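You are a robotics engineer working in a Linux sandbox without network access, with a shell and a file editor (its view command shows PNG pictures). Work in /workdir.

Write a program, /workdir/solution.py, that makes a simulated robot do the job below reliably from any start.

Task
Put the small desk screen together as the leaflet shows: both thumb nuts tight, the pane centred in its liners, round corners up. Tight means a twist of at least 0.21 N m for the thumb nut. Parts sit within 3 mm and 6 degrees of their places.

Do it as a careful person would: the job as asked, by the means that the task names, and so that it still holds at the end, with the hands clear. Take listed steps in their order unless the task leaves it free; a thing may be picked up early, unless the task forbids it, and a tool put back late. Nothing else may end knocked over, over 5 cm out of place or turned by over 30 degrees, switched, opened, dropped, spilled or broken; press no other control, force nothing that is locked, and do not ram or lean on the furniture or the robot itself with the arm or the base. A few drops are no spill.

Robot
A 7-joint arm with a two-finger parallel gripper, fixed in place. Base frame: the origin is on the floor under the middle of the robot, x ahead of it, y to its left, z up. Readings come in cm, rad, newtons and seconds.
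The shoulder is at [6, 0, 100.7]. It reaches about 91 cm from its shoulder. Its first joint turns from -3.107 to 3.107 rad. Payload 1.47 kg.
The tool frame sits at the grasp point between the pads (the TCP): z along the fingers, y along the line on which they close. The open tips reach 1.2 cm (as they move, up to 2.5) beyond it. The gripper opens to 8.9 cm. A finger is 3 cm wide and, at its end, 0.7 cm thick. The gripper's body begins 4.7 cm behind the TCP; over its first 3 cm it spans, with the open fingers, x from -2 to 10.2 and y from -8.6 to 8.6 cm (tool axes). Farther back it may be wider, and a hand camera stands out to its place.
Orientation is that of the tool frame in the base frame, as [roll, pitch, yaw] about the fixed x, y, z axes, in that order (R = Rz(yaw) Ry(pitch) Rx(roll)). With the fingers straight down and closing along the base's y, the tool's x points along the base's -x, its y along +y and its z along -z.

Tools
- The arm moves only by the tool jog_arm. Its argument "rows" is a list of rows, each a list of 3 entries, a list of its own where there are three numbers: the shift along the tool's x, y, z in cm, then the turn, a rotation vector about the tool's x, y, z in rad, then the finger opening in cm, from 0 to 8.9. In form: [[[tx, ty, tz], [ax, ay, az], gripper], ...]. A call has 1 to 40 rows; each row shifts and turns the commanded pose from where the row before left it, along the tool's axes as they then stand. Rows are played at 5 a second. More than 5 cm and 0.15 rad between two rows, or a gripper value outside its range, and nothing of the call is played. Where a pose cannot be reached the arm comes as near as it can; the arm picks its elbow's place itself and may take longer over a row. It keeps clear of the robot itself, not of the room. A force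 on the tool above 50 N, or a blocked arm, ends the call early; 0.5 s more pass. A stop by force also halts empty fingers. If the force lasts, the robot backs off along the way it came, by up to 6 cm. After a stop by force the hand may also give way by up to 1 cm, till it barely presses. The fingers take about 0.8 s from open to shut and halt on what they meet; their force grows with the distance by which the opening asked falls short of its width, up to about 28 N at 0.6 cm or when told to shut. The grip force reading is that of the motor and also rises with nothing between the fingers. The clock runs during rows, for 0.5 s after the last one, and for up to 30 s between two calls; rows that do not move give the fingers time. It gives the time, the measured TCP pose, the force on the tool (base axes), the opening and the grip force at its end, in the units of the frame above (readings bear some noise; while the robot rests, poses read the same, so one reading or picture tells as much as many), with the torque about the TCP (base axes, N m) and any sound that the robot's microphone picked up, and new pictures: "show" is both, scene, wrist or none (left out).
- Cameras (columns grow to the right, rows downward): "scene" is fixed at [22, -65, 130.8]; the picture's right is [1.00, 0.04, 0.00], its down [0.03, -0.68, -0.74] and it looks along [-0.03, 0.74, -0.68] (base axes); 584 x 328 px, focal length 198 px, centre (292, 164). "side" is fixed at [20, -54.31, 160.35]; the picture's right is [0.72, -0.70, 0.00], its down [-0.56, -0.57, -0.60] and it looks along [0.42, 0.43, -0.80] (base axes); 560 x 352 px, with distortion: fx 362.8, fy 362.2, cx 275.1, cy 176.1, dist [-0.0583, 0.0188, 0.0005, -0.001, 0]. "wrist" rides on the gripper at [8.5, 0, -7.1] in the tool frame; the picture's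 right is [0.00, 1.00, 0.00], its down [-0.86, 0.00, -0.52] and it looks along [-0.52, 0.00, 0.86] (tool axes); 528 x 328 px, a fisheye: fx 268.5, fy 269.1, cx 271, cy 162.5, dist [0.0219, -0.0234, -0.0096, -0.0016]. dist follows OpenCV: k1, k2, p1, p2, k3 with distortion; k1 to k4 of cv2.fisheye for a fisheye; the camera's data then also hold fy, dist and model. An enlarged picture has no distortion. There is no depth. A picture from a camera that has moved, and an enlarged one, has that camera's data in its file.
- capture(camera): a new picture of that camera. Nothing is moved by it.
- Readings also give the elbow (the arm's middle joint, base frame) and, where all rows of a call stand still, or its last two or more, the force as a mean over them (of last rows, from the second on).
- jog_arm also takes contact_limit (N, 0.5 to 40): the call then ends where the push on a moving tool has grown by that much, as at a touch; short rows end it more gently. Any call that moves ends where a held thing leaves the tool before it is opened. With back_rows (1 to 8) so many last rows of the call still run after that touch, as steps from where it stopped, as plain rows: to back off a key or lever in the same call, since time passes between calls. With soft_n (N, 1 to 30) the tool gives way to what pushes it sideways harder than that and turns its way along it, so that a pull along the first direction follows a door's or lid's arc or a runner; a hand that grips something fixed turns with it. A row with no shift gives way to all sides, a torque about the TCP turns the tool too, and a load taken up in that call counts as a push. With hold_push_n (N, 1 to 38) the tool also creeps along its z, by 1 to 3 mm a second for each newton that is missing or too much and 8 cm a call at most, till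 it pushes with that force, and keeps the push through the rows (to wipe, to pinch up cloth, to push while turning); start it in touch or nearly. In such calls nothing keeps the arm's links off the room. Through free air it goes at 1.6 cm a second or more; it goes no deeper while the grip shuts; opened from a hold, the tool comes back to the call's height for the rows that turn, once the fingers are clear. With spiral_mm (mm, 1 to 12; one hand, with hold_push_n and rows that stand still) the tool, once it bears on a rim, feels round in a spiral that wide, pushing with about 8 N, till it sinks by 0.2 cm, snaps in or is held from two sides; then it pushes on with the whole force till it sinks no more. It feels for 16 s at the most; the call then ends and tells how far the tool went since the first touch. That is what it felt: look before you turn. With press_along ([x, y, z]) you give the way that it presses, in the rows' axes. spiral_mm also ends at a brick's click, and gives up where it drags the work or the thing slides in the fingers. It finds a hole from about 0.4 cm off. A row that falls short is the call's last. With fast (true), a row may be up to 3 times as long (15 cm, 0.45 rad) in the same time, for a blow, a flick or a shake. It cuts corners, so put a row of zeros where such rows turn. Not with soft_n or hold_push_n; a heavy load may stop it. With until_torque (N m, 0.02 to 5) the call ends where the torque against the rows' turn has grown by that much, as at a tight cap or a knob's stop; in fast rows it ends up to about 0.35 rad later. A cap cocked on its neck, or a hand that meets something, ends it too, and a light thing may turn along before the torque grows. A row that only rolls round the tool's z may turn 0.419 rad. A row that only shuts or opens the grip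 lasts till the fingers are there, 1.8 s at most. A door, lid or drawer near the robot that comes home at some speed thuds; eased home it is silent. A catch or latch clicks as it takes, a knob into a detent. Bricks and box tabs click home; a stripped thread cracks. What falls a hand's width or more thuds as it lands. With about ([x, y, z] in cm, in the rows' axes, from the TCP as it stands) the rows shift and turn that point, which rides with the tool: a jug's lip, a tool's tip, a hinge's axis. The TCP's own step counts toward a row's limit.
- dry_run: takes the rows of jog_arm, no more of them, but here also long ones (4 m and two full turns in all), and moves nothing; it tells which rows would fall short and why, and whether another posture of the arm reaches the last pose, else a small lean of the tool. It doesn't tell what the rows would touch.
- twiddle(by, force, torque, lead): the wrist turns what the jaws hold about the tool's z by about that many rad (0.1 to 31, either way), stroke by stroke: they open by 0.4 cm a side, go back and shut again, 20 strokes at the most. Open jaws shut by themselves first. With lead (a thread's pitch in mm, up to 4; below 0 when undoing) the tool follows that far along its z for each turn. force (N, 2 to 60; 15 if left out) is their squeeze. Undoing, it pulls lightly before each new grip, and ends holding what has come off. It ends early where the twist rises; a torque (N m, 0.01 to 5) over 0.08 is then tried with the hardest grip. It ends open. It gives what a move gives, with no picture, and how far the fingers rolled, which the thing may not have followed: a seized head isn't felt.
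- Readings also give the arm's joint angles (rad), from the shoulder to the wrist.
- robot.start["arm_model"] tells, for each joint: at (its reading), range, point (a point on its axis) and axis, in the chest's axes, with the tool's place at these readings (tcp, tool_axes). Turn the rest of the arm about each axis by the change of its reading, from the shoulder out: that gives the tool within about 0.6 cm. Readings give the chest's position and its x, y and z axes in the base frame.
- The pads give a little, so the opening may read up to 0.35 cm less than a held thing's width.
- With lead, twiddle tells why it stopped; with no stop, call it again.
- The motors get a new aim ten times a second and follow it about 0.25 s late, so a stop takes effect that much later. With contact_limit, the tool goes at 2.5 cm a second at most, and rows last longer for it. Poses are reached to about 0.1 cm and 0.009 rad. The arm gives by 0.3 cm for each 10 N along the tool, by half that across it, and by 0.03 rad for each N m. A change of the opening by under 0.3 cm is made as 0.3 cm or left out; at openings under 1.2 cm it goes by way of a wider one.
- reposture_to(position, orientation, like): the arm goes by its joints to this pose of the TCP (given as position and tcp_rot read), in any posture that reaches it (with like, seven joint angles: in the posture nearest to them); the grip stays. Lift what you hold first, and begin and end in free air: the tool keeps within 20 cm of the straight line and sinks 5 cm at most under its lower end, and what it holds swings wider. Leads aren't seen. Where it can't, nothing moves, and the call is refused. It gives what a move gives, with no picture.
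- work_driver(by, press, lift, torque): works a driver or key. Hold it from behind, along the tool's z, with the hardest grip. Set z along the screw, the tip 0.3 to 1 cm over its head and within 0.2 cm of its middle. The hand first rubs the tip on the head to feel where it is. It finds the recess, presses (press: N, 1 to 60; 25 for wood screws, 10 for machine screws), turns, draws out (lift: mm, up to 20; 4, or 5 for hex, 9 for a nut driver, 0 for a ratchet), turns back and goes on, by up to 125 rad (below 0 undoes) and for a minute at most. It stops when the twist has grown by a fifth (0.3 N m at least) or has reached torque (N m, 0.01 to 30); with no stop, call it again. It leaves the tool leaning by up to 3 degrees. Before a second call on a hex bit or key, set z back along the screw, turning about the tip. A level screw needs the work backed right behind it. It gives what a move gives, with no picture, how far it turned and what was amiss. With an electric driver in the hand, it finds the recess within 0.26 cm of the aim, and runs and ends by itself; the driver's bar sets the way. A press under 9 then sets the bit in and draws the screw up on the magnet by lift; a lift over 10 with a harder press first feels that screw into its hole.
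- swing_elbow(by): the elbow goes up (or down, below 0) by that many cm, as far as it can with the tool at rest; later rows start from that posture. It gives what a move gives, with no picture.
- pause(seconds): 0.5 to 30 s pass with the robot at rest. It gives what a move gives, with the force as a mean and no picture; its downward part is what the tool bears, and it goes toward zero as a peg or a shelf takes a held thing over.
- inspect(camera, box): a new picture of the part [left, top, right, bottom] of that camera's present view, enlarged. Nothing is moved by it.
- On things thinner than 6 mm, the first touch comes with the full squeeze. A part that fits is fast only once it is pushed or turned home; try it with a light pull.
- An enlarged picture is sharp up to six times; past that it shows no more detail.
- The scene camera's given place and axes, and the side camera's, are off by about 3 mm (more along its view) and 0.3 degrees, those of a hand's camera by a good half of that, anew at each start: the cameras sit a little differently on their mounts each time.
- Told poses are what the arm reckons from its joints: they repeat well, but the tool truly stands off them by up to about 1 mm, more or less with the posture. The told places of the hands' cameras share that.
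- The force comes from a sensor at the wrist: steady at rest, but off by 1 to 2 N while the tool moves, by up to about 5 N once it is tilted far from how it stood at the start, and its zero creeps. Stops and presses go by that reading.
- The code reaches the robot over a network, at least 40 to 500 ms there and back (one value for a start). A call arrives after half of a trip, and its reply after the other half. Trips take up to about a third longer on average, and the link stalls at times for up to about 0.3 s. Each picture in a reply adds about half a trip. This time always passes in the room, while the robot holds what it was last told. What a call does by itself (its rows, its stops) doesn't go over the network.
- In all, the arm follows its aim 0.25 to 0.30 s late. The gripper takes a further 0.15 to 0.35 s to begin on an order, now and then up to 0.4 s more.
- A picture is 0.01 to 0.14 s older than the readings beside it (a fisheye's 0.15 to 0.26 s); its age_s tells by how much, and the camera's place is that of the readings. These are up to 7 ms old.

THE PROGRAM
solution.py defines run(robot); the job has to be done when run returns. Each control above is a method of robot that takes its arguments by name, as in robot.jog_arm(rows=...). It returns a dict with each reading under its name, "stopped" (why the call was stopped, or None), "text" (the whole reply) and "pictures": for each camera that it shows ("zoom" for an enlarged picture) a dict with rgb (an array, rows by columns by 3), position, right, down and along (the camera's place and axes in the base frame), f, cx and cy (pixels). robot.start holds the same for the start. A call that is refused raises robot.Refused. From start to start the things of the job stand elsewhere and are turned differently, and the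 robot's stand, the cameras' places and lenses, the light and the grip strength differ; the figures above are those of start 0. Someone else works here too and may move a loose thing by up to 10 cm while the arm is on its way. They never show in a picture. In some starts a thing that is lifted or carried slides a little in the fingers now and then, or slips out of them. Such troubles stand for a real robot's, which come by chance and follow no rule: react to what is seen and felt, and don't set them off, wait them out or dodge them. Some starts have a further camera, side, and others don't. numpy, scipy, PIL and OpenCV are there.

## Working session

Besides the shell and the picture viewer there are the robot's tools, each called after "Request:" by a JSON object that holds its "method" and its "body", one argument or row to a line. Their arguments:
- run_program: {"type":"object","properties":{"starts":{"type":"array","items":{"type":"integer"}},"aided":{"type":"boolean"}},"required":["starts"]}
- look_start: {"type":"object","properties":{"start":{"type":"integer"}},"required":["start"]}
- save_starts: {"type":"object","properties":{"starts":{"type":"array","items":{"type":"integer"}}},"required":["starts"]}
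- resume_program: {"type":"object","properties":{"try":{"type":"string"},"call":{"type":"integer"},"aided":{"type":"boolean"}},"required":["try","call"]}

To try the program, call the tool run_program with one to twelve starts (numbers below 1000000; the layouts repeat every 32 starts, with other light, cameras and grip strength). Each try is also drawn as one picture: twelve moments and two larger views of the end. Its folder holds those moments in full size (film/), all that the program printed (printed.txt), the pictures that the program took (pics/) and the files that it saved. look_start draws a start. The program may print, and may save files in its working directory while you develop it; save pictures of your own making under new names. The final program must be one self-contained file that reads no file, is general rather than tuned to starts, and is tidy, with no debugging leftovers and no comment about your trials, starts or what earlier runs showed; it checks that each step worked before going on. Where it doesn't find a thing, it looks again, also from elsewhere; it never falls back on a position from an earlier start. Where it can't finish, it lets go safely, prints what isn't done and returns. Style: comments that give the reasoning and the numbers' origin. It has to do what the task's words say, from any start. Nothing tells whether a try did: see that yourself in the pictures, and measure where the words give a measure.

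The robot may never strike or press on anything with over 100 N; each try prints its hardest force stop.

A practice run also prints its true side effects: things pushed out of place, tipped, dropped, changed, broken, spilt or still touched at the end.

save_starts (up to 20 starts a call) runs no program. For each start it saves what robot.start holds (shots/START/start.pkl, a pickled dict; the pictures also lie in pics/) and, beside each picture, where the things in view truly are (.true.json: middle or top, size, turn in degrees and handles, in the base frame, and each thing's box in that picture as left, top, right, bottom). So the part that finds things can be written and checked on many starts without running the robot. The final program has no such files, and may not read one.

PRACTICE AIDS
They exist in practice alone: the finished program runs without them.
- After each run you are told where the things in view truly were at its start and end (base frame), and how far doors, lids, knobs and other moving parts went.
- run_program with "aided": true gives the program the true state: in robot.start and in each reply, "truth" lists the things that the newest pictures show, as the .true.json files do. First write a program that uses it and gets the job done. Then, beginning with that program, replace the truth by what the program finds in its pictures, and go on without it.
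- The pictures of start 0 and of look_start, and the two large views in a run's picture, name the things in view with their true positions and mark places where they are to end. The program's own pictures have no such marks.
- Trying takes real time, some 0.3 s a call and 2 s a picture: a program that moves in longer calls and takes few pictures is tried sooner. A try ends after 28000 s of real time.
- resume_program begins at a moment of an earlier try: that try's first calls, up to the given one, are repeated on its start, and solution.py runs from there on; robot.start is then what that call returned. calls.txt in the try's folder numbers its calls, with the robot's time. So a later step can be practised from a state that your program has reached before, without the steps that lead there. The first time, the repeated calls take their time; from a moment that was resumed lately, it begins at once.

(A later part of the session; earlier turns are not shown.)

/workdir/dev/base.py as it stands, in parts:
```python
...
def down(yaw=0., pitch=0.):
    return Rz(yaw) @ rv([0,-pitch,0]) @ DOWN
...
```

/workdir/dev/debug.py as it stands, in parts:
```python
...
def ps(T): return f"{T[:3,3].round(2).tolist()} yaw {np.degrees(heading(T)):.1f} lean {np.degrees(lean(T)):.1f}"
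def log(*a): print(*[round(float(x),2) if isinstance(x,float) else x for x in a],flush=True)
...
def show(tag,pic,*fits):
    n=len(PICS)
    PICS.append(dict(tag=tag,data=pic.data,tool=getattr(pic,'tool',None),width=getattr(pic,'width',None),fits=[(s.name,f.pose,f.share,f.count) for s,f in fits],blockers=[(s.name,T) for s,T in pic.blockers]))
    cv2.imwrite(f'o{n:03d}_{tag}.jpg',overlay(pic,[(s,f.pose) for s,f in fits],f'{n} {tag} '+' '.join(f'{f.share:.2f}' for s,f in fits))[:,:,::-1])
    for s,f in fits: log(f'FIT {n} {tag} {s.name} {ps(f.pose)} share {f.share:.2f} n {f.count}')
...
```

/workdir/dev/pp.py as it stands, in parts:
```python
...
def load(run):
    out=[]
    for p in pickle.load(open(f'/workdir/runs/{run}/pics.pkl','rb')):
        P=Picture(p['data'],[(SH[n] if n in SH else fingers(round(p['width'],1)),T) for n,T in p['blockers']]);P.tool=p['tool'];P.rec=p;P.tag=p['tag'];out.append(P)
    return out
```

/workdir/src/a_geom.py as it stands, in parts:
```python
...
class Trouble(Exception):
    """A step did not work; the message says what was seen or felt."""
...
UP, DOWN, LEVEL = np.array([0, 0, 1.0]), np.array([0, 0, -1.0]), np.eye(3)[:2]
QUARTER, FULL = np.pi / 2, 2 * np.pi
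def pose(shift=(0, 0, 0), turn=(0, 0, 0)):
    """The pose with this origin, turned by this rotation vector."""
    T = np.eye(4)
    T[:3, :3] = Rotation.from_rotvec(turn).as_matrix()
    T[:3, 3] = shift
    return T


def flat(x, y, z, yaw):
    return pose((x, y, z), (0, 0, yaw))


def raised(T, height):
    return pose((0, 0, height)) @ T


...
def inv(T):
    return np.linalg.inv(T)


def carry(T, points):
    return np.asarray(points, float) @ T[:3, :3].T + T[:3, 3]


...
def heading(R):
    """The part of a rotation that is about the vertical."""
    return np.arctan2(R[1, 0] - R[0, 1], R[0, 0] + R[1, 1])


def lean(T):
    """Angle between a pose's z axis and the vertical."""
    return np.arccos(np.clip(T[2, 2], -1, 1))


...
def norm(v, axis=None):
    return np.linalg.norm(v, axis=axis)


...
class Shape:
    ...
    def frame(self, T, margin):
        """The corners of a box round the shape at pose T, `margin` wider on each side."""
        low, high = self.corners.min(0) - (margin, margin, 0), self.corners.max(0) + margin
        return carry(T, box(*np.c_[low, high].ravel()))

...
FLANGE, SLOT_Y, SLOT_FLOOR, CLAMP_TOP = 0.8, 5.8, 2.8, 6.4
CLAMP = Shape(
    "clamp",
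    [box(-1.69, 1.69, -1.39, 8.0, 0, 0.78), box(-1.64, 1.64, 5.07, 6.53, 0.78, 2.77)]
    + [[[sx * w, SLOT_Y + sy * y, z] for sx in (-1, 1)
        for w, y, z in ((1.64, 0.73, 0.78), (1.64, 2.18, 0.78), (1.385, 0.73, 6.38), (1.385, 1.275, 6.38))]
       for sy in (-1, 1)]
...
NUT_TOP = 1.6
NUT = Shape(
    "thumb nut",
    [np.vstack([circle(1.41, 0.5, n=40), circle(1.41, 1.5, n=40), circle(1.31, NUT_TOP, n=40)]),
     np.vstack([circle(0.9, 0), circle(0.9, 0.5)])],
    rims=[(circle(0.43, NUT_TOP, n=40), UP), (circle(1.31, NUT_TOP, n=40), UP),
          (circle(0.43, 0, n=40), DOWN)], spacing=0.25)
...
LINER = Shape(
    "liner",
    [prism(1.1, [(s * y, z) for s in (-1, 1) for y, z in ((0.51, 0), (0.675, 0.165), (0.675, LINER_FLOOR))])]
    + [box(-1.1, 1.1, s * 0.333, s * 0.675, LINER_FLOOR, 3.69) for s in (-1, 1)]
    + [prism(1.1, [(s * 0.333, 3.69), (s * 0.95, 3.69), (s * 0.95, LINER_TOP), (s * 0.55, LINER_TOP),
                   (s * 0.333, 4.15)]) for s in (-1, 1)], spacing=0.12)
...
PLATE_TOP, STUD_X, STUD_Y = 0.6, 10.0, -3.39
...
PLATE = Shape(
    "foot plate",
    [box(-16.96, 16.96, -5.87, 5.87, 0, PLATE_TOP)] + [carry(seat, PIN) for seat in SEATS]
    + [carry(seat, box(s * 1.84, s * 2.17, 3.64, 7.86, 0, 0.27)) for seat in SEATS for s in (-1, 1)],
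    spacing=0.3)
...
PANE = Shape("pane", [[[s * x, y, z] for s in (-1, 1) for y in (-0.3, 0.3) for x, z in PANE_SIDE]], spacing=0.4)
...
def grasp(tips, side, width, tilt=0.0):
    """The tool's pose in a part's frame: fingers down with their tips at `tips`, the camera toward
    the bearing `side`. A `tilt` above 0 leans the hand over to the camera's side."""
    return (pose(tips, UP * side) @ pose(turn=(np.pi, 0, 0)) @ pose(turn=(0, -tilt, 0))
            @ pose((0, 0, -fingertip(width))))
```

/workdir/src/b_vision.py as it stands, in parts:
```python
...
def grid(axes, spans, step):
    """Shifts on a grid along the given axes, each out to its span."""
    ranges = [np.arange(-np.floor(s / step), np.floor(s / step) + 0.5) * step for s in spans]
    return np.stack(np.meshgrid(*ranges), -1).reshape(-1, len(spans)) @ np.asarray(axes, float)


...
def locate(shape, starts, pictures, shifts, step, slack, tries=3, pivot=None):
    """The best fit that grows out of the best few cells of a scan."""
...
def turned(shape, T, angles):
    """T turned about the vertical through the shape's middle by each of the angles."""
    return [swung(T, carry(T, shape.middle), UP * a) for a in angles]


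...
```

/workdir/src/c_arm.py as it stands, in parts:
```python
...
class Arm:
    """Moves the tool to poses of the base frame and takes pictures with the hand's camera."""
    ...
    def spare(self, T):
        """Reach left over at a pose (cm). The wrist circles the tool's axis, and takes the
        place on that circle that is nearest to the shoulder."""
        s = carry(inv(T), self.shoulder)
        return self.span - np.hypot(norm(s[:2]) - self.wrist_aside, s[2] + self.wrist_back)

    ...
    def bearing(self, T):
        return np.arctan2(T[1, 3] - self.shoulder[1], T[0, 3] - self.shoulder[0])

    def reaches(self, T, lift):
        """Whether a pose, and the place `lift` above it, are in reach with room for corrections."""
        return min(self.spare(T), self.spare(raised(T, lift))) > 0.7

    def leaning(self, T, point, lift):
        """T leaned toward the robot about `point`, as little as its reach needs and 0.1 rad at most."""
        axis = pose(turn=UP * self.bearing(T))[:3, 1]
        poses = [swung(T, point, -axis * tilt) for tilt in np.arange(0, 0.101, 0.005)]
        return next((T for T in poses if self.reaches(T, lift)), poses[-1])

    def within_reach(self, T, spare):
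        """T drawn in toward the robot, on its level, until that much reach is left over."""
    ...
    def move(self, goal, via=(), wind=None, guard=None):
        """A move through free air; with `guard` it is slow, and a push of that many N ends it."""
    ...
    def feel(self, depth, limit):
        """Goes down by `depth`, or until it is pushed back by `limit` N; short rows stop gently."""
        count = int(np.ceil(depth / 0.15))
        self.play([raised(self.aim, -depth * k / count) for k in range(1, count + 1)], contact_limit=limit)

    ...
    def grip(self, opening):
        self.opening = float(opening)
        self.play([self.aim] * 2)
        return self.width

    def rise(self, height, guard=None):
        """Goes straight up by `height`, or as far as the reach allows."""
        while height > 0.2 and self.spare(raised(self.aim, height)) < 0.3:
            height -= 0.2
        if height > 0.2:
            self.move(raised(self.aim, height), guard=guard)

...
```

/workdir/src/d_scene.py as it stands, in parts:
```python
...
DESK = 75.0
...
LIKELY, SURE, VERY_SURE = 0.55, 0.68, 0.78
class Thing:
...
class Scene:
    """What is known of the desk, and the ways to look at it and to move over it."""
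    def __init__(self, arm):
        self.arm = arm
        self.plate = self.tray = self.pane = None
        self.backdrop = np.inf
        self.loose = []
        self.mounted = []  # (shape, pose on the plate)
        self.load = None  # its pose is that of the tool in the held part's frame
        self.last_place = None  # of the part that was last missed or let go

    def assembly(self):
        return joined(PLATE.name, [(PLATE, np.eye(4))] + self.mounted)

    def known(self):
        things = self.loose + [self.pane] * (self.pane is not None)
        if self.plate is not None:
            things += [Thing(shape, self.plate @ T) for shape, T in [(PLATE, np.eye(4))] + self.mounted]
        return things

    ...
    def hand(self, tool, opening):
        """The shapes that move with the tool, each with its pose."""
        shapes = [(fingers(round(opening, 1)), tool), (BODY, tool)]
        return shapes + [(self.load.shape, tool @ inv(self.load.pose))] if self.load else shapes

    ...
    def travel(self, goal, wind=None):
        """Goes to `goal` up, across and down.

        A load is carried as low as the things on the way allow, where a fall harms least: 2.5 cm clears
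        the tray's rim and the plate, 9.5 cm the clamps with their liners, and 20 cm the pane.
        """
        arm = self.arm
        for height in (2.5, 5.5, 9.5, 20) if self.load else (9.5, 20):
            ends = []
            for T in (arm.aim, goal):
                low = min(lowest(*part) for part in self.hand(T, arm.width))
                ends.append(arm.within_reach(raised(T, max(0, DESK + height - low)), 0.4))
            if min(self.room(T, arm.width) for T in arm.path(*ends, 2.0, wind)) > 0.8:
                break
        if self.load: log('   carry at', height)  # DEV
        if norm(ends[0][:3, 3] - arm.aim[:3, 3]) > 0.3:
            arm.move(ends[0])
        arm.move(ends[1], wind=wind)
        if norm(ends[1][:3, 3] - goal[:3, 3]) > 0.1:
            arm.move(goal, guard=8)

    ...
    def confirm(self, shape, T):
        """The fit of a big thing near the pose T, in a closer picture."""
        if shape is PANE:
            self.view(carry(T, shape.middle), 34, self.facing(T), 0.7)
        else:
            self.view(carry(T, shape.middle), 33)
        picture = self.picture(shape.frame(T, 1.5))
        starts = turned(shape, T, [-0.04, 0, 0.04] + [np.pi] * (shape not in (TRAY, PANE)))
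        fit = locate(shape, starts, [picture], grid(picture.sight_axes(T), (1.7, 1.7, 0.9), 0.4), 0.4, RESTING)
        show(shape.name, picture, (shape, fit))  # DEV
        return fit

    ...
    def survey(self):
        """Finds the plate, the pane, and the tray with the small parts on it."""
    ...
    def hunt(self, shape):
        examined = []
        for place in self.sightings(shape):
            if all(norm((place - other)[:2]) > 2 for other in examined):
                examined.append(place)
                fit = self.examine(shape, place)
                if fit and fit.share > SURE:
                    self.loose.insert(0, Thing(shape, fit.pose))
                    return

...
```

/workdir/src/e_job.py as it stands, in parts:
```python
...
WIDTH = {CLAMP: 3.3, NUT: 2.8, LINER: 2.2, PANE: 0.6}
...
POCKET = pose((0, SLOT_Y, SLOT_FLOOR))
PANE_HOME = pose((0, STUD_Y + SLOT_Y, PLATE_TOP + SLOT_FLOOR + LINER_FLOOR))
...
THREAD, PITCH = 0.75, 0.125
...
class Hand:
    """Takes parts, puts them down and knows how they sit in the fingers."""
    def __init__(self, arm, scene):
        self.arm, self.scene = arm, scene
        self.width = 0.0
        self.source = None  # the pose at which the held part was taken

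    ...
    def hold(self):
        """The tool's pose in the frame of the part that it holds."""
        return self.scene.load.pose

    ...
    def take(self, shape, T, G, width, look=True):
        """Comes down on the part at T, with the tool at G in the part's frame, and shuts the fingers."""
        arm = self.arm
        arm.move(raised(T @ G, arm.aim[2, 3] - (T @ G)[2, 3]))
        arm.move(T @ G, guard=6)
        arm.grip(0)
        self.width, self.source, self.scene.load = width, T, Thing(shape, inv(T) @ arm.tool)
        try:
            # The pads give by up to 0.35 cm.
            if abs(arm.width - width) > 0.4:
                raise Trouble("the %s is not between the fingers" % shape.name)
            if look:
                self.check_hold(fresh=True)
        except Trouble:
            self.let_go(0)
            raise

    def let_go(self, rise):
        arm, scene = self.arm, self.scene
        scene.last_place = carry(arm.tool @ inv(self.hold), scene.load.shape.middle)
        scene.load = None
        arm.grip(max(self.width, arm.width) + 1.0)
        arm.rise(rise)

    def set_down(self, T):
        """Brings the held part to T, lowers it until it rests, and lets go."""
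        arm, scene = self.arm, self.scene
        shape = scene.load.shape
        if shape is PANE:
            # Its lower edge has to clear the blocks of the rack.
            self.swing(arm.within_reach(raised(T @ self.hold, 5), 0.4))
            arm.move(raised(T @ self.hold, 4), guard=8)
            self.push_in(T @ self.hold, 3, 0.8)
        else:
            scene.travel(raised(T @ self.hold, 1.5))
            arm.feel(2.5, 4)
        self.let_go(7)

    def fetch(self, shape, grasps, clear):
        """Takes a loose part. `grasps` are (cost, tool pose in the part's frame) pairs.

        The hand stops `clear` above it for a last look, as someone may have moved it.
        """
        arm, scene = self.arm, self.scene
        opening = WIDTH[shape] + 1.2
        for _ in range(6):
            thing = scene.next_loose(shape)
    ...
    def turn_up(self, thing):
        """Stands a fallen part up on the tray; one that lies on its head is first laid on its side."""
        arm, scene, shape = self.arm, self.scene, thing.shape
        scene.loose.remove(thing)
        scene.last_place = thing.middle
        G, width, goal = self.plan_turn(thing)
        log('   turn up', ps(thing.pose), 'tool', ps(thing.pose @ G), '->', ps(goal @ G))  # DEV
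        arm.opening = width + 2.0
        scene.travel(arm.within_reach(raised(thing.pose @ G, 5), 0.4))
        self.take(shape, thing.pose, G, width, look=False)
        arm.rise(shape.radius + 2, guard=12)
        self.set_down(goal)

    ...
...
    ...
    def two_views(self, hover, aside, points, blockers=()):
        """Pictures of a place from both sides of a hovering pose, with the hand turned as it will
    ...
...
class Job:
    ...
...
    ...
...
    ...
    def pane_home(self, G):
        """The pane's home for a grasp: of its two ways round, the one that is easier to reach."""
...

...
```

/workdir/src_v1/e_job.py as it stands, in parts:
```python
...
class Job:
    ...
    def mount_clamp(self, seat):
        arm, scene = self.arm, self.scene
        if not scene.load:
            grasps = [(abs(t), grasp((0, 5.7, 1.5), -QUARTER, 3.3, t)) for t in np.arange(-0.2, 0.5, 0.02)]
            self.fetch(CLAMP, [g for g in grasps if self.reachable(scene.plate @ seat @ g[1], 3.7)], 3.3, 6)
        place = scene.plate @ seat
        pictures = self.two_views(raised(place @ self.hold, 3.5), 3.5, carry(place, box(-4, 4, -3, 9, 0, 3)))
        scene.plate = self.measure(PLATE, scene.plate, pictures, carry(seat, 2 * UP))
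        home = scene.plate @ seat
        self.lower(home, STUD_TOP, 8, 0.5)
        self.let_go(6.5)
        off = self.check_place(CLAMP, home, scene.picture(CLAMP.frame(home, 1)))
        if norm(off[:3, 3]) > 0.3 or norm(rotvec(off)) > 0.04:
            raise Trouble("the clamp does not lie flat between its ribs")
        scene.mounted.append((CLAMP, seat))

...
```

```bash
                    options.append((awkward(thing.pose @ G) - min(depth, 1.5 - abs(aside)), G, width))
            for _, G, width in sorted(options, key=lambda option: option[0]):
                goals = [spot @ rest for spot in spots if free(thing.pose @ G, width) and free(spot @ rest @ G, width)]
                if goals:
                    return G, width, min(goals, key=lambda goal: (
                        2 * awkward(goal @ G) + 0.3 * abs(np.cos(arm.wind(goal @ G) / 2))
                        - min(4, scene.room(goal @ G, width)) + 0.02 * norm(goal[:2, 3] - arm.shoulder[:2])))
        raise Trouble("the fallen %s cannot be turned up" % shape.name)

    def swing(self, goal):
        """Carries the pane to `goal` on an arc 48 cm from the shoulder, where its ends, which
        swing round, are clear of the things at the back of the desk."""
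        arm = self.arm
        # At this height it clears the rack and the liners, which stand 8.2 cm over the desk.
        height = max(goal[2, 3], DESK + 10 + self.hold[2, 3])
        via = [raised(T, height - T[2, 3]) for T in (arm.aim, goal)]
        for T in via:
            out = T[:2, 3] - arm.shoulder[:2]
            T[:2, 3] -= out * max(0, 1 - 48 / norm(out))
        arm.move(arm.within_reach(raised(goal, height - goal[2, 3]), 0.4), via=via)

    def two_views(self, hover, aside, points, blockers=()):
        """Pictures of a place from both sides of a hovering pose, with the hand turned as it will
        be when it puts the part in: the camera's error is then the same for part and place."""
        pictures = []
        for side in (1, -1):
            T = self.arm.within_reach(hover @ pose((0, side * aside, 0)), 0.4)
            if pictures:
                self.arm.move(T)
            else:
                self.scene.travel(T)
            pictures.append(self.scene.picture(points, blockers))
        return pictures

    def lower(self, home, entry, within, gap=0.6):
        """Puts the held part in at `home`; it begins to engage `entry` above it, and is lined up `gap`
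        above that. It counts as in once it meets firm ground `within` cm of its height there."""
        arm = self.arm
        self.check_hold()
        goal = arm.leaning(home @ self.hold, home[:3, 3], entry + gap - 0.3)
        arm.move(arm.within_reach(raised(goal, arm.aim[2, 3] - goal[2, 3]), 0.3))
        arm.settle(raised(goal, entry + gap), inv(self.hold)[:3, 3])
        self.push_in(goal, entry, within)

    def push_in(self, goal, entry, within):
        """Feels the tool down to `goal`, giving way to where the part is pushed by what it meets."""
        arm, origin = self.arm, inv(self.hold)[:3, 3]
        free, left = arm.force, arm.tool[2, 3] - goal[2, 3]
        for _ in range(5):
            side = (arm.force - free) * (1, 1, 0)
            if norm(side) > 1:
                arm.play([pose(side * 0.1 / norm(side)) @ raised(arm.aim, 0.1)])
            # 4 N finds a rim gently; farther in, 6 N overcomes the friction on the way.
            arm.feel(left + 0.5, 4 if left > entry - 0.5 else 6)
            before, left = left, arm.tool[2, 3] - goal[2, 3]
            log('TOUCH left', left, arm.force - free)  # DEV
            if left < within:
                return
            if before - left < 0.15:
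                # The rubber liners grip, and need a firmer push than a hole over a stud.
                arm.spiral(12 if self.scene.load.shape in (LINER, PANE) else 6, 3)
                log('SPIRAL left', arm.tool[:3, 3] - goal[:3, 3], np.degrees(rotvec(arm.tool @ inv(goal))))  # DEV
                # The spiral lets the tool turn, so it is set square again before it goes on.
                left = arm.tool[2, 3] - goal[2, 3] + 0.4
                arm.move(pose(carry(arm.tool, origin) - carry(goal, origin) + 0.4 * UP) @ goal, guard=20)
        raise Trouble("the %s does not go in" % self.scene.load.shape.name)


def measure(shape, T, pictures, pivot, least, span=0.6, turn=0.03):
    """The pose of a thing that should stand within `span` cm and `turn` rad of T."""
    fit = locate(shape, [T], pictures, grid(np.eye(3), (span, span, min(span, 0.31)), 0.15), 0.15,
                 (span, span, 0.3, 0.004, 0.004, turn), pivot=pivot)
    for picture in pictures: show('at_' + shape.name, picture, (shape, fit))  # DEV
    log('   vs expected', ps(inv(T) @ fit.pose))  # DEV
    if fit.share < least:
        raise Trouble("the %s is not where it was" % shape.name)
    return fit.pose


class Placed:
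    """A part that was put in and has yet to pass its check: its home, and the grasp that put it there."""

    def __init__(self, shape, home, hold):
        self.shape, self.home, self.hold = shape, home, hold
        self.mends = 0


class Job:
    """The leaflet's steps. Each has a `put` that brings the part in, and a `check` that tells
    whether it sits right, and mends what it can if it doesn't."""

    def __init__(self, robot):
        self.robot = robot
        self.arm = Arm(robot)
        self.scene = Scene(self.arm)
        self.hand = Hand(self.arm, self.scene)
        self.placed = None

    def release(self, home):
        self.placed = Placed(self.scene.load.shape, home, self.hand.hold)
        self.hand.let_go(0)

    def look_at_placed(self, height, blockers=()):
        """A picture of the placed part from `height` above the pose in which the hand left it."""
        arm, placed = self.arm, self.placed
        arm.opening = WIDTH[placed.shape] + 1.6
        tool = placed.home @ placed.hold
        if norm((tool - arm.aim)[:2, 3]) < 1:
            arm.rise(tool[2, 3] + height - arm.aim[2, 3])
        else:
            self.scene.travel(arm.within_reach(raised(tool, height), 0.4))
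        return self.scene.picture(placed.shape.frame(placed.home, 1.5), blockers)

    def seen(self, fit):
        """The placed part's pose against its home; if it isn't there, it counts as loose again."""
        shape = self.placed.shape
        if fit.share < 0.6:
            self.placed = None
            raise Trouble("the %s is not seen in its place" % shape.name)
        log('   PLACED off', ps(inv(self.placed.home) @ fit.pose))  # DEV
        return inv(self.placed.home) @ fit.pose

    def take_again(self, T, height):
        """Takes the placed part, which stands at T, as it was held before."""
        arm, placed = self.arm, self.placed
        placed.mends += 1
        if norm((T @ placed.hold - arm.aim)[:2, 3]) > 2:
            self.scene.travel(arm.within_reach(raised(T @ placed.hold, height), 0.4))
        G = inv(T) @ arm.leaning(T @ placed.hold, T[:3, 3], 1)
        self.hand.take(placed.shape, T, G, WIDTH[placed.shape], look=False)

    # ---- 1: a clamp over each stud, between the ribs

    def put_clamp(self, seat):
        arm, scene, hand = self.arm, self.scene, self.hand
        # By the block under the slot, with the camera over the hole; leaning only if the reach needs it.
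        grasps = [(abs(t), grasp((0, 5.7, 1.5), -QUARTER, WIDTH[CLAMP], t)) for t in np.arange(-0.2, 0.5, 0.02)]
        hand.fetch(CLAMP, [g for g in grasps if arm.reaches(scene.plate @ seat @ g[1], 3.7)], 6)
        place = scene.plate @ seat
        pictures = hand.two_views(raised(place @ hand.hold, 3.5), 3.5, carry(place, box(-4, 4, -3, 9, 0, 3)))
        scene.plate = measure(PLATE, scene.plate, pictures, carry(seat, 2 * UP), 0.6)
        hand.lower(scene.plate @ seat, STUD_TOP, 0.5)
        self.release(scene.plate @ seat)

    def check_clamp(self, seat):
        """The ribs leave the clamp 0.15 cm a side. With one edge on a rib it is rolled by 0.08 rad."""
        arm, home = self.arm, self.placed.home
        picture = self.look_at_placed(6.5)
        shifts = grid(picture.sight_axes(home), (0.31, 0.31, 0.5), 0.15)
        fits = {roll: locate(CLAMP, [home @ pose(UP * 1.7 * abs(roll), (0, roll, 0))], [picture], shifts, 0.15,
                             (0.3, 0.3, 0.3, 0.01, 0.01, 0.03)) for roll in (0, -0.08, 0.08)}
        roll = max(fits, key=lambda roll: fits[roll].share)
        show('placed', picture, (CLAMP, fits[roll]))  # DEV
        log('   rolls', {r: round(f.share, 2) for r, f in fits.items()})  # DEV
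        off = self.seen(fits[roll])
        picture.blockers.append((CLAMP, fits[roll].pose))
        try:
            measure(PLATE, self.scene.plate, [picture], carry(seat, 2 * UP), 0.5)
        except Trouble:
            self.placed = None
            raise
        if not roll and norm(off[:2, 3]) < 0.45:
            return True
        # Lifted clear of the rib, it is turned about the stud toward its low side, less each time.
        self.take_again(home, 6.5)
        turn = -np.sign(roll) * 0.02 * 0.7 ** (self.placed.mends - 1)
        arm.rise(0.5, guard=12)
        arm.move(swung(arm.aim, home[:3, 3], UP * turn), guard=10)
        arm.feel(1.5, 5)
        self.placed.home = home @ pose(turn=UP * turn)
        self.hand.let_go(0)
        return False

    # ---- 2: a thumb nut on each stud

    def put_nut(self, seat):
        arm, scene, hand = self.arm, self.scene, self.hand
        hand.fetch(NUT, [(tilt, grasp((0, 0, 0.6), side, WIDTH[NUT], tilt))
                         for side in np.arange(12) * np.pi / 6 for tilt in (0, 0.1, 0.2)], 3.5)
        clamp = scene.plate @ seat
        # The nut is round, so the hand is free to turn its camera to the robot's side, off the leaflet.
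        side = -QUARTER if clamp[0, 1] > 0 else QUARTER
        scene.load.pose = pose(turn=UP * (side - np.arctan2(hand.hold[1, 0], hand.hold[0, 0]))) @ hand.hold
        pictures = hand.two_views(raised(clamp @ hand.hold, 7.2), 3, carry(clamp, box(-3.5, 3.5, -3, 3, 0, 2.5)))
        clamp = measure(CLAMP, clamp, pictures, UP, LIKELY)
        for picture in pictures:
            picture.blockers.append((CLAMP, raised(clamp, -0.25)))
        stud = measure(STUD, clamp, pictures, 2 * UP, LIKELY, 0.15, 0.001)
        hand.lower(raised(stud, FLANGE + THREAD), STUD_TOP - FLANGE - THREAD, 0.3)
        # The stud has centred the nut, and the nut the fingers: that is the axis as the arm reckons it.
        axis = carry(arm.tool, (0, 0, fingertip(WIDTH[NUT]) + 0.6))
        self.release(raised(stud, FLANGE))
        self.placed.axis = inv(self.placed.home) @ flat(*axis[:2], stud[2, 3] + FLANGE, heading(stud))
        self.placed.height = THREAD

    def check_nut(self, seat):
        """Turns the nut until it is tight, and looks that it is down on the flange."""
        placed = self.placed
        tight = self.screw_down()
        picture = self.look_at_placed(3.5, [(CLAMP, raised(placed.home, -FLANGE - 0.25))])
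        off = self.seen(self.fit_placed(picture, 0.45))
        if tight and off[2, 3] < 0.3:
            return True
        placed.height = float(np.clip(off[2, 3], 0, THREAD))
        if tight:
            # It has jammed on the way, so it is undone by a turn before the next go.
            self.twiddle(-FULL)
        return False

    def screw_down(self):
        """True once the twist has risen to TIGHT, within twice the turns that the thread needs.

        It goes stroke by stroke, so that each begins on the stud's axis, at the nut's height, and with
        the camera on the robot's side.
        """
        stroke = 1.8
        for _ in range(int(2 * THREAD / PITCH * FULL / stroke)):
            if "twist at the wrist rose" in self.twiddle(stroke):
                return True
        return False

    def twiddle(self, angle):
        arm, placed = self.arm, self.placed
        axis = raised(placed.home @ placed.axis, placed.height)
        # The stroke lies next to the nearer end of the last joint's travel, 0.3 rad short of it.
        wind = 2.1 if arm.wind(arm.tool) < np.pi else FULL - 0.3
        tool = grasp(carry(axis, UP * (NUT_TOP - 0.6)), arm.bearing(axis) + np.pi + wind, WIDTH[NUT])
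        tool = arm.leaning(tool, axis[:3, 3], 0)
        arm.opening = WIDTH[NUT] + 1
        if norm((tool - arm.aim)[:3, 3]) > 1.5:
            self.scene.travel(tool, wind)
        else:
            arm.move(tool, wind=wind)
        reply = arm.note(self.robot.twiddle(by=angle, lead=np.sign(angle) * 10 * PITCH, torque=TIGHT))
        arm.aim = arm.tool.copy()
        placed.height = float(np.clip(placed.height - angle / FULL * PITCH, 0, THREAD))
        return reply["text"]

    def fit_placed(self, picture, span):
        """The fit of the placed part, anywhere from its home to 1.5 cm above it."""
        shape = self.placed.shape
        fit = locate(shape, [raised(self.placed.home, h) for h in np.arange(-0.15, 1.6, 0.15)], [picture],
                     grid(LEVEL, (span, span), 0.15), 0.15, (0.3, 0.3, 1, 0.02, 0.02, 0.001 if shape is NUT else 0.05))
        show('placed', picture, (shape, fit))  # DEV
        return fit

    # ---- 3: a liner in each clamp

    def put_liner(self, seat):
        arm, scene, hand = self.arm, self.scene, self.hand
        clamp = scene.plate @ seat
        # By its ends, high enough for the tips to stay above the clamp, with the camera on the robot's side.
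        side = -QUARTER if clamp[0, 1] > 0 else QUARTER
        tilt = next((t for t in np.arange(0, 0.4, 0.02)
                     if arm.reaches(clamp @ POCKET @ grasp((0, 0, 3.8), side, WIDTH[LINER], t), 4.8)), 0.4)
        hand.fetch(LINER, [(t - tilt, grasp((0, 0, 3.8 + 1.3 * t), way, WIDTH[LINER], t))
                           for way in (-QUARTER, QUARTER) for t in tilt + np.arange(0, 0.2, 0.04)], 3.5)
        if hand.hold[1, 0] * side < 0:
            scene.load.pose = pose(turn=UP * np.pi) @ hand.hold
        pictures = hand.two_views(raised(clamp @ POCKET @ hand.hold, 5.2), 3.2,
                                  carry(clamp, box(-2.5, 2.5, 2, 8.5, 1, 7)), [(NUT, raised(clamp, FLANGE))])
        home = measure(CLAMP, clamp, pictures, (0, SLOT_Y, 6), LIKELY) @ POCKET
        hand.lower(home, CLAMP_TOP - SLOT_FLOOR, 0.4)
        self.release(home)

    def check_liner(self, seat):
        home = self.placed.home
        off = self.seen(self.fit_placed(self.look_at_placed(3, [(CLAMP, home @ inv(POCKET))]), 0.31))
        if off[2, 3] < 0.2:
            return True
        self.take_again(raised(home, off[2, 3]), 3)
        self.arm.feel(off[2, 3] + 0.8, 15)
        self.hand.let_go(0)
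        return False

    # ---- 4: the pane into the liners

    def pane_grasps(self):
        """Grasps on the middle of the top edge, as deep as the hand's body allows, the least leaning first."""
        for tilt in np.arange(0, 0.9, 0.04):
            depth = min(lowest(BODY, grasp((0, 0, 0), 0, WIDTH[PANE], tilt)) - 1.2, 5.0)
            for side in (0, np.pi):
                back = min(depth, 2.0) * np.tan(tilt) * np.cos(side)
                yield grasp((-back, 0, PANE_TOP - depth), side, WIDTH[PANE], tilt)

    def pane_home(self, G):
        """The pane's home for a grasp: of its two ways round, the one that is easier to reach."""
        homes = [self.scene.plate @ PANE_HOME @ pose(turn=UP * a) for a in (0, np.pi)]
        return max(homes, key=lambda home: self.arm.spare(raised(home @ G, 5)))

    def fetch_pane(self):
        arm, scene = self.arm, self.scene
        T = scene.find_again(PANE, scene.pane.pose)
        scene.pane = Thing(PANE, T)
        G = next((G for G in self.pane_grasps()
                  if arm.reaches(T @ G, 6) and arm.reaches(self.pane_home(G) @ G, 5)), None)
        if G is None:
            raise Trouble("the pane cannot be reached")
        # A last look from just above it and a little to one side, where the camera sees its face.
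        arm.opening = 3.5
        hover = raised(T @ G, PANE_TOP + 1 - lowest(fingers(3.5), G))
        scene.travel(max((hover @ pose((0, y, 0)) for y in (-2.5, 2.5)), key=arm.spare))
        picture = scene.picture()
        fit = locate(PANE, turned(PANE, T, (-0.02, 0, 0.02)), [picture], grid([T[:3, 1]], [0.6], 0.2), 0.2,
                     (0.03, 0.5, 0.1, 0.02, 0.004, 0.03))
        show('pane_near', picture, (PANE, fit))  # DEV
        log('   vs expected', ps(inv(T) @ fit.pose), 'tilt', np.degrees(np.pi - lean(G)))  # DEV
        if fit.share < LIKELY:
            raise Trouble("the pane is not where it was")
        self.hand.take(PANE, fit.pose, G, WIDTH[PANE])
        arm.move(raised(arm.aim, 5), guard=15)

    def put_pane(self, _):
        scene, hand = self.scene, self.hand
        self.fetch_pane()
        holders = joined("pair of clamps", scene.mounted)
        hover = self.arm.within_reach(raised(self.pane_home(hand.hold) @ hand.hold, 6.5), 0.8)
        hand.swing(hover)
        pictures = hand.two_views(hover, 4.5, holders.frame(scene.plate, 1))
        scene.plate = measure(holders, scene.plate, pictures, carry(PANE_HOME, 3 * UP), 0.5)
        home = self.pane_home(hand.hold)
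        # The wide gap allows for a pane that hangs a few degrees askew, which the camera can't see.
        hand.lower(home, LINER_TOP - LINER_FLOOR, 0.8, gap=1.2)
        self.arm.feel(1.0, 7)
        scene.pane = Thing(PANE, home)
        self.release(home)

    def check_pane(self, _):
        """Measures the pane against the plate in one picture from the side, and centres it if need be."""
        arm, scene, home = self.arm, self.scene, self.placed.home
        scene.view(carry(home, 5 * UP), 36, scene.facing(home), 0.8)
        picture = scene.picture(np.vstack([PANE.frame(home, 2), PLATE.frame(scene.plate, 1)]),
                                [(joined("holders", scene.mounted), scene.plate)])
        fit = locate(PANE, [home], [picture], grid(home[:3, [0, 2]].T, (3, 1), 0.3), 0.3,
                     (3, 0.2, 0.5, 0.02, 0.03, 0.01))
        show('pane_in', picture, (PANE, fit))  # DEV
        self.seen(fit)
        picture.blockers[0] = (PANE, fit.pose)
        plate = measure(scene.assembly(), scene.plate, [picture], carry(PANE_HOME, (0, 0, 0)), 0.5)
        off = inv(home) @ scene.plate @ inv(plate) @ fit.pose
        log('   PANE off', ps(off), np.degrees(rotvec(off)))  # DEV
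        # Half of the 0.3 cm that is allowed; the other half is for the error of this measure.
        if abs(off[0, 3]) < 0.15 and abs(off[2, 3]) + STUD_X * abs(off[2, 0]) < 0.28:
            return True
        arm.opening = 3.5
        self.take_again(home @ pose((off[0, 3] / 2, 0, 0)), 6)
        arm.rise(0.6, guard=15)
        arm.move(pose(-off[0, 3] * home[:3, 0]) @ arm.aim, guard=10)
        arm.feel(1.6 + max(0, off[2, 3]), 8 + 2 * self.placed.mends)
        self.hand.let_go(0)
        return False

    # ---- the whole

    def empty_hand(self):
        """Puts a part that is still held back where it was taken, and lifts the open hand."""
        arm, scene, hand = self.arm, self.scene, self.hand
        if scene.load and (self.placed or arm.grip(0) < 0.3):
            hand.let_go(0)
        if scene.load:
            arm.rise(5, guard=20)
            hand.set_down(hand.source)
        arm.grip(min(OPEN, arm.width + 1))
        arm.rise(6)

    def recover(self):
        """Gets back to a known state: an empty hand, and the plate's place seen anew."""
        scene = self.scene
        self.empty_hand()
        before, scene.plate = scene.plate, scene.find_again(scene.assembly(), scene.plate)
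        if self.placed and norm(scene.plate[:3, 3] - before[:3, 3]) > 1:
            self.placed.home = scene.plate @ inv(before) @ self.placed.home

    def carry_out(self, put, check, seat):
        """Does one step until its check is passed."""
        trouble = None
        for _ in range(10):
            try:
                if trouble:
                    self.recover()
                    trouble = None
                if not self.placed:
                    put(seat)
                if check(seat):
                    self.placed = None
                    return
            except Trouble as error:
                print("Trouble: %s." % error)
                log(self.arm.reply['text'].replace('\n', ' | '))  # DEV
                trouble = error
        raise trouble or Trouble("the part could not be made to sit right")

    def steps(self):
        """(name, put, check, seat, what is then mounted on the seat) in the leaflet's order."""
        kinds = ((self.put_clamp, self.check_clamp, CLAMP, np.eye(4)),
                 (self.put_nut, self.check_nut, NUT, pose(UP * FLANGE)),
                 (self.put_liner, self.check_liner, LINER, POCKET))
        return [("%s %d" % (shape.name, k + 1), put, check, seat, [(shape, seat @ place)])
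                for put, check, shape, place in kinds for k, seat in enumerate(SEATS)
                ] + [("pane", self.put_pane, self.check_pane, None, [])]

    def stop_safely(self):
        arm = self.arm
        try:
            self.empty_hand()
        except (Trouble, self.robot.Refused):
            # The part can't be brought back: it is lowered until it rests, and left there.
            arm.feel(15, 5)
            arm.grip(OPEN)
            arm.rise(8)


def run(robot):
    job = Job(robot)
    steps = job.steps()
    try:
        job.scene.survey()
        steps = dev_stage(job, steps)  # DEV
        while steps:
            _, put, check, seat, mounted = steps[0]
            job.carry_out(put, check, seat)
            job.scene.mounted += mounted
            steps.pop(0)
        print("The screen is put together.")
    except (Trouble, robot.Refused) as error:
        print("Stopped: %s. Not done: %s." % (error, ", ".join(step[0] for step in steps)))
        with contextlib.suppress(Trouble, robot.Refused):
            job.stop_safely()
E
python3 - <<'E'
def sub(f,a,b,n=1):
    s=open(f).read(); assert a in s,(f,a); open(f,'w').write(s.replace(a,b,n))
sub('/workdir/src/a_geom.py','import functools\n','import contextlib\nimport functools\nimport itertools\n')
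E
```

```text
(no output)
```

```bash
cd /workdir && python3 - <<'E'
def sub(f,a,b,n=1):
    s=open(f).read(); assert a in s,(f,a); open(f,'w').write(s.replace(a,b,n))
C,D,J='src/c_arm.py','src/d_scene.py','src/e_job.py'
sub(C,'''    def reaches(self, T, lift):
        """Whether a pose, and the place `lift` above it, are in reach with room for corrections."""
        return min(self.spare(T), self.spare(raised(T, lift))) > 0.7
''','''    def reaches(self, T, lift, spare=0.7):
        """Whether a pose, and the place `lift` above it, are in reach with room for corrections."""
        return min(self.spare(T), self.spare(raised(T, lift))) > spare
''')
sub(C,'if self.reaches(T, lift)), poses','if self.reaches(T, lift, 0.45)), poses')

sub(D,'''        self.load = None  # its''','''        self.placed = None  # a part that was put in and has yet to pass its check
        self.load = None  # its''')
sub(D,'''    def known(self):
        things = self.loose + [self.pane] * (self.pane is not None)
        if self.plate''','''    def unmounted(self):
        held = self.load is not None and self.load.shape is PANE
        return [thing for thing in (*self.loose, self.placed, None if held else self.pane) if thing]

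    def known(self):
        things = self.unmounted()
        if self.plate''')
sub(D,'''        picture = self.picture(shape.frame(T, 1.5))
        starts = turned(shape, T, [-0.04''','''        picture = self.picture(shape.frame(T, 1.5),
                               [(thing.shape, thing.pose) for thing in self.unmounted() if thing.shape is not shape])
        starts = turned(shape, T, [-0.04''')
sub(D,'''                    self.loose.insert(0, Thing(shape, fit.pose))
''','''                    # So small a lean is the fit's own error.
                    T = flat(*fit.pose[:3, 3], heading(fit.pose)) if lean(fit.pose) < 0.06 else fit.pose
                    self.loose.insert(0, Thing(shape, T))
''')

s=open(J).read()
s=s.replace('self.placed.home','self.placed.pose').replace('placed.home','placed.pose').replace('self.placed','self.scene.placed')
open(J,'w').write(s)
sub(J,'''        self.source = None  # the pose at which the held part was taken''','''        self.source = None  # the tool's pose when it took the held part''')
sub(J,'self.width, self.source, self.scene.load = width, T, Thing','self.width, self.source, self.scene.load = width, arm.tool, Thing')
s=open(J).read()
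i,j=s.index('    def set_down('),s.index('    def fetch(')
s=s[:i]+'''    def set_down(self, tool):
        """Lowers the held part, with the tool at about that pose, until it rests, and lets go."""
        arm = self.arm
        if self.scene.load.shape is PANE:
            # It goes back into the slots of its rack, which are 3 cm deep.
            self.swing(tool)
            arm.move(raised(tool, 4), guard=8)
            self.push_in(tool, 3, 0.8)
        else:
            self.scene.travel(raised(tool, 1.5))
            arm.feel(2.5, 4)
        self.let_go(7)

'''+s[j:]
i,j=s.index('def measure('),s.index('    # ---- 1:')
s=s[:i]+'''def fit_near(shape, T, pictures, pivot, span=0.6, turn=0.03):
    """The fit of a thing that should stand within `span` cm and `turn` rad of T."""
    fit = locate(shape, [T], pictures, grid(np.eye(3), (span, span, min(span, 0.31)), 0.15), 0.15,
                 (span, span, 0.3, 0.004, 0.004, turn), pivot=pivot)
    for picture in pictures: show('at_' + shape.name, picture, (shape, fit))  # DEV
    log('   vs expected', ps(inv(T) @ fit.pose))  # DEV
    return fit


def measure(shape, T, pictures, pivot, **spread):
    """Its pose. The held part and the fingers hide some of it, so a likely fit has to do."""
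    fit = fit_near(shape, T, pictures, pivot, **spread)
    if fit.share < LIKELY:
        raise Trouble("the %s is not where it was" % shape.name)
    return fit.pose


class Placed(Thing):
    """A part that was put in: its pose is its home, `hold` the grasp that put it there."""

    def __init__(self, shape, home, hold):
        super().__init__(shape, home)
        self.hold, self.mends = hold, 0
        # For a nut: where the stud's axis lies in its frame, and how far it still has to go down.
        self.axis, self.height = None, THREAD


class Job:
    """The leaflet's steps. Each has a `put` that brings the part in, and a `check` that tells
    whether it sits right, and mends what it can if it doesn't."""

    def __init__(self, robot):
        self.robot = robot
        self.arm = Arm(robot)
        self.scene = Scene(self.arm)
        self.hand = Hand(self.arm, self.scene)

    def release(self, home):
        self.scene.placed = Placed(self.scene.load.shape, home, self.hand.hold)
        self.hand.let_go(0)

    def look_at_placed(self, height, blockers=()):
        """A picture of the placed part from `height` above the pose in which the hand left it."""
        arm, placed = self.arm, self.scene.placed
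        arm.opening = WIDTH[placed.shape] + 1
        tool = placed.pose @ placed.hold
        if norm((tool - arm.aim)[:2, 3]) < 1.5:
            arm.rise(tool[2, 3] + height - arm.aim[2, 3])
        else:
            self.scene.travel(arm.within_reach(raised(tool, height), 0.4))
        return self.scene.picture(placed.shape.frame(placed.pose, 1.5), blockers)

    def fit_placed(self, picture):
        """How high the placed part stands over its home, up to 1.5 cm."""
        shape, home = self.scene.placed.shape, self.scene.placed.pose
        span, turn = (0.46, 0.001) if shape is NUT else (0.31, 0.05)
        fit = locate(shape, [raised(home, h) for h in np.arange(-0.15, 1.6, 0.15)], [picture],
                     grid(LEVEL, (span, span), 0.15), 0.15, (0.3, 0.3, 1, 0.02, 0.02, turn))
        show('placed', picture, (shape, fit))  # DEV
        log('   PLACED off', ps(inv(home) @ fit.pose))  # DEV
        self.require(fit.share > 0.6)
        return fit.pose[2, 3] - home[2, 3]

    def require(self, in_place):
        """A placed part that isn't in its place counts as a loose one again, to be looked for."""
        if not in_place:
            shape, self.scene.placed = self.scene.placed.shape, None
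            raise Trouble("the %s is not in its place" % shape.name)

    def take_again(self, T, opening):
        """Takes the placed part, which stands at T, as it was held before."""
        arm, placed = self.arm, self.scene.placed
        placed.mends += 1
        arm.grip(opening)
        tool = arm.leaning(T @ placed.hold, T[:3, 3], 1)
        if norm((tool - arm.aim)[:2, 3]) > 2:
            self.scene.travel(arm.within_reach(raised(tool, 6), 0.4))
        self.hand.take(placed.shape, T, inv(T) @ tool, WIDTH[placed.shape], look=False)

'''+s[j:]
i,j=s.index('    def fit_placed(self, picture, span)'),s.index('    # ---- 3:')
s=s[:i]+s[j:]
open(J,'w').write(s)
sub(J,'self.set_down(goal)','self.set_down(goal @ G)')
sub(J,'''height = max(goal[2, 3], DESK + 10 + self.hold[2, 3])''','''height = DESK + 10.5 + self.hold[2, 3]''')
sub(J,'''"""Carries the pane to `goal` on an arc''','''"""Carries the pane to above `goal` on an arc''')
sub(J,'''raised(goal, height - goal[2, 3]), 0.4), via=via)''','''raised(goal, height - goal[2, 3]), 0.8), via=via)''')
sub(J,'''        hover = self.arm.within_reach(raised(self.pane_home(hand.hold) @ hand.hold, 6.5), 0.8)
        hand.swing(hover)
        pictures = hand.two_views(hover, 4.5,''','''        hand.swing(self.pane_home(hand.hold) @ hand.hold)
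        pictures = hand.two_views(self.arm.aim, 4.5,''')
sub(J,'entry + gap - 0.3)','entry + gap + 0.25)')
sub(J,'carry(seat, 2 * UP), 0.6)','carry(seat, 2 * UP))')
sub(J,'''        off = self.seen(fits[roll])
        picture.blockers.append((CLAMP, fits[roll].pose))
        try:
            measure(PLATE, self.scene.plate, [picture], carry(seat, 2 * UP), 0.5)
        except Trouble:
            self.scene.placed = None
            raise
        if not roll and norm(off[:2, 3]) < 0.45:
            return True
''','''        log('   PLACED off', ps(inv(home) @ fits[roll].pose))  # DEV
        picture.blockers.append((CLAMP, fits[roll].pose))
        plate = fit_near(PLATE, self.scene.plate, [picture], carry(seat, 2 * UP))
        self.require(fits[roll].share > 0.6 and plate.share > LIKELY)
        if not roll:
            return True
''')
sub(J,'self.take_again(home, 6.5)','self.take_again(home, WIDTH[CLAMP] + 1.8)')
sub(J,'measure(CLAMP, clamp, pictures, UP, LIKELY)','measure(CLAMP, clamp, pictures, UP)')
sub(J,'2 * UP, LIKELY, 0.15, 0.001)','2 * UP, span=0.15, turn=0.001)')
sub(J,'''        self.release(raised(stud, FLANGE))
        self.scene.placed.axis = inv(self.scene.placed.pose) @ flat(*axis[:2], stud[2, 3] + FLANGE, heading(stud))
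        self.scene.placed.height = THREAD
''','''        self.release(raised(stud, FLANGE))
        scene.placed.axis = carry(inv(stud), axis) * (1, 1, 0)
''')
s=open(J).read()
i,j=s.index('        off = self.seen(self.fit_placed(picture, 0.45))'),s.index('    def screw_down')
s=s[:i]+'''        height = self.fit_placed(picture)
        if tight and height < 0.3:
            return True
        # One that spins without going down never took the thread; one that jams is undone by a turn.
        self.require(tight or height < THREAD - 0.15)
        placed.height = float(np.clip(height, 0, THREAD))
        if tight:
            self.twiddle(-FULL)
        return False

'''+s[j:]
open(J,'w').write(s)
sub(J,'''        axis = raised(placed.pose @ placed.axis, placed.height)
''','''        base = carry(placed.pose, placed.axis) + UP * placed.height
''')
sub(J,'''        tool = grasp(carry(axis, UP * (NUT_TOP - 0.6)), arm.bearing(axis) + np.pi + wind, WIDTH[NUT])
        tool = arm.leaning(tool, axis[:3, 3], 0)
''','''        tool = grasp(base + UP * (NUT_TOP - 0.6), arm.bearing(placed.pose) + np.pi + wind, WIDTH[NUT])
        tool = arm.leaning(tool, base, 0)
''')
sub(J,'(0, SLOT_Y, 6), LIKELY) @ POCKET','(0, SLOT_Y, 6)) @ POCKET')
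sub(J,'''        off = self.seen(self.fit_placed(self.look_at_placed(3, [(CLAMP, home @ inv(POCKET))]), 0.31))
        if off[2, 3] < 0.2:
            return True
        self.take_again(raised(home, off[2, 3]), 3)
        self.arm.feel(off[2, 3] + 0.8, 15)
''','''        height = self.fit_placed(self.look_at_placed(3, [(CLAMP, home @ inv(POCKET))]))
        if height < 0.2:
            return True
        self.take_again(raised(home, height), WIDTH[LINER] + 1.2)
        self.arm.feel(height + 0.8, 15)
''')
sub(J,'carry(PANE_HOME, 3 * UP), 0.5)','carry(PANE_HOME, 3 * UP))')
sub(J,'        self.seen(fit)\n','        self.require(fit.share > SURE)\n')
sub(J,'carry(PANE_HOME, (0, 0, 0)), 0.5)','PANE_HOME[:3, 3])')
sub(J,'abs(off[2, 3]) + STUD_X * abs(off[2, 0]) < 0.28','off[2, 3] + STUD_X * abs(off[2, 0]) < 0.3')
sub(J,'''        arm.opening = 3.5
        self.take_again(home @ pose((off[0, 3] / 2, 0, 0)), 6)
''','''        self.take_again(home @ pose((off[0, 3] / 2, 0, 0)), 3.5)
''')
sub(J,'''            arm.feel(15, 5)
''','''            if self.scene.load:
                arm.feel(15, 5)
''')
sub(J,'''        job.scene.survey()
        steps = dev_stage(job, steps)  # DEV
''','''        steps = dev_stage(job, steps)  # DEV
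        job.scene.survey()
''')
s=open(J).read()
# local names where `scene` is at hand
s=s.replace('''        if scene.load and (self.scene.placed or''','''        if scene.load and (scene.placed or''').replace('''        if self.scene.placed and norm(scene.plate''','''        if scene.placed and norm(scene.plate''').replace('''            self.scene.placed.pose = scene.plate @ inv(before) @ self.scene.placed.pose''','''            scene.placed.pose = scene.plate @ inv(before) @ scene.placed.pose''')
open(J,'w').write(s)
E
cat >> dev/debug.py <<'E'
def dev_stage(job,steps):
    n=globals().get('STAGE',0);sc=job.scene
    if n:
        sc.mounted=[m for s in steps[:n] for m in s[4]]
        fb=sc.find_big;asm=sc.assembly()
        sc.find_big=lambda *sh: fb(*[asm if s is PLATE else s for s in sh])
    if 'dev_extra' in globals(): steps=dev_extra(job,steps[n:]) or steps[n:]
    else: steps=steps[n:]
    return steps
E
cat > build.sh <<'E'
#!/bin/sh
# build.sh dev [extra.py] | stage N [extra.py] | final
cd /workdir
cat src/a_geom.py src/b_vision.py src/c_arm.py src/d_scene.py src/e_job.py > lib.py
case $1 in
 dev) cat lib.py $2 dev/debug.py > solution.py;;
 stage) (cat lib.py; echo "STAGE=$2"; cat $3 dev/debug.py) > solution.py;;
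 final) grep -v '# DEV$' lib.py > solution.py;;
esac
python3 -m py_compile solution.py && wc -l solution.py
E
./build.sh dev; python3 -m pyflakes solution.py 2>&1 | head; sed -n '/---- 1:/,$p' src/e_job.py | grep -n "placed" | head -60
```

```text
1636 solution.py
python3.13: No module named pyflakes
16:        arm, home = self.arm, self.scene.placed.pose
17:        picture = self.look_at_placed(6.5)
22:        show('placed', picture, (CLAMP, fits[roll]))  # DEV
32:        turn = -np.sign(roll) * 0.02 * 0.7 ** (self.scene.placed.mends - 1)
36:        self.scene.placed.pose = home @ pose(turn=UP * turn)
59:        scene.placed.axis = carry(inv(stud), axis) * (1, 1, 0)
63:        placed = self.scene.placed
65:        picture = self.look_at_placed(3.5, [(CLAMP, raised(placed.pose, -FLANGE - 0.25))])
66:        height = self.fit_placed(picture)
71:        placed.height = float(np.clip(height, 0, THREAD))
89:        arm, placed = self.arm, self.scene.placed
90:        base = carry(placed.pose, placed.axis) + UP * placed.height
93:        tool = grasp(base + UP * (NUT_TOP - 0.6), arm.bearing(placed.pose) + np.pi + wind, WIDTH[NUT])
102:        placed.height = float(np.clip(placed.height - angle / FULL * PITCH, 0, THREAD))
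125:        home = self.scene.placed.pose
126:        height = self.fit_placed(self.look_at_placed(3, [(CLAMP, home @ inv(POCKET))]))
187:        arm, scene, home = self.arm, self.scene, self.scene.placed.pose
205:        arm.feel(1.6 + max(0, off[2, 3]), 8 + 2 * self.scene.placed.mends)
214:        if scene.load and (scene.placed or arm.grip(0) < 0.3):
227:        if scene.placed and norm(scene.plate[:3, 3] - before[:3, 3]) > 1:
228:            scene.placed.pose = scene.plate @ inv(before) @ scene.placed.pose
238:                if not self.scene.placed:
241:                    self.scene.placed = None
```

```bash
cd /workdir && python3 - <<'E'
def sub(f,a,b,n=1):
    s=open(f).read(); assert a in s,(f,a); open(f,'w').write(s.replace(a,b,n))
C,D,J='src/c_arm.py','src/d_scene.py','src/e_job.py'
sub(J,'''    def release(self, home):''','''    def release(self, home, rise=0):''')
sub(J,'''self.hand.hold)
        self.hand.let_go(0)
''','''self.hand.hold)
        self.hand.let_go(rise)
''')
sub(J,'''        scene.pane = Thing(PANE, home)
        self.release(home)''','''        scene.pane = Thing(PANE, home)
        self.release(home, 7)''')
sub(J,'''self.scene.placed.mends)
        self.hand.let_go(0)
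        return False

    # ---- the whole''','''scene.placed.mends)
        self.hand.let_go(7)
        return False

    # ---- the whole''')
sub(D,'(2.5, 5.5, 9.5, 20) if self.load else (9.5, 20)','(2.5, 5.5, 9.5, 22.5) if self.load else (9.5, 22.5)')
sub(D,'and 20 cm the pane','and 22.5 cm the pane')
E
./build.sh dev
```

```text
1636 solution.py
```

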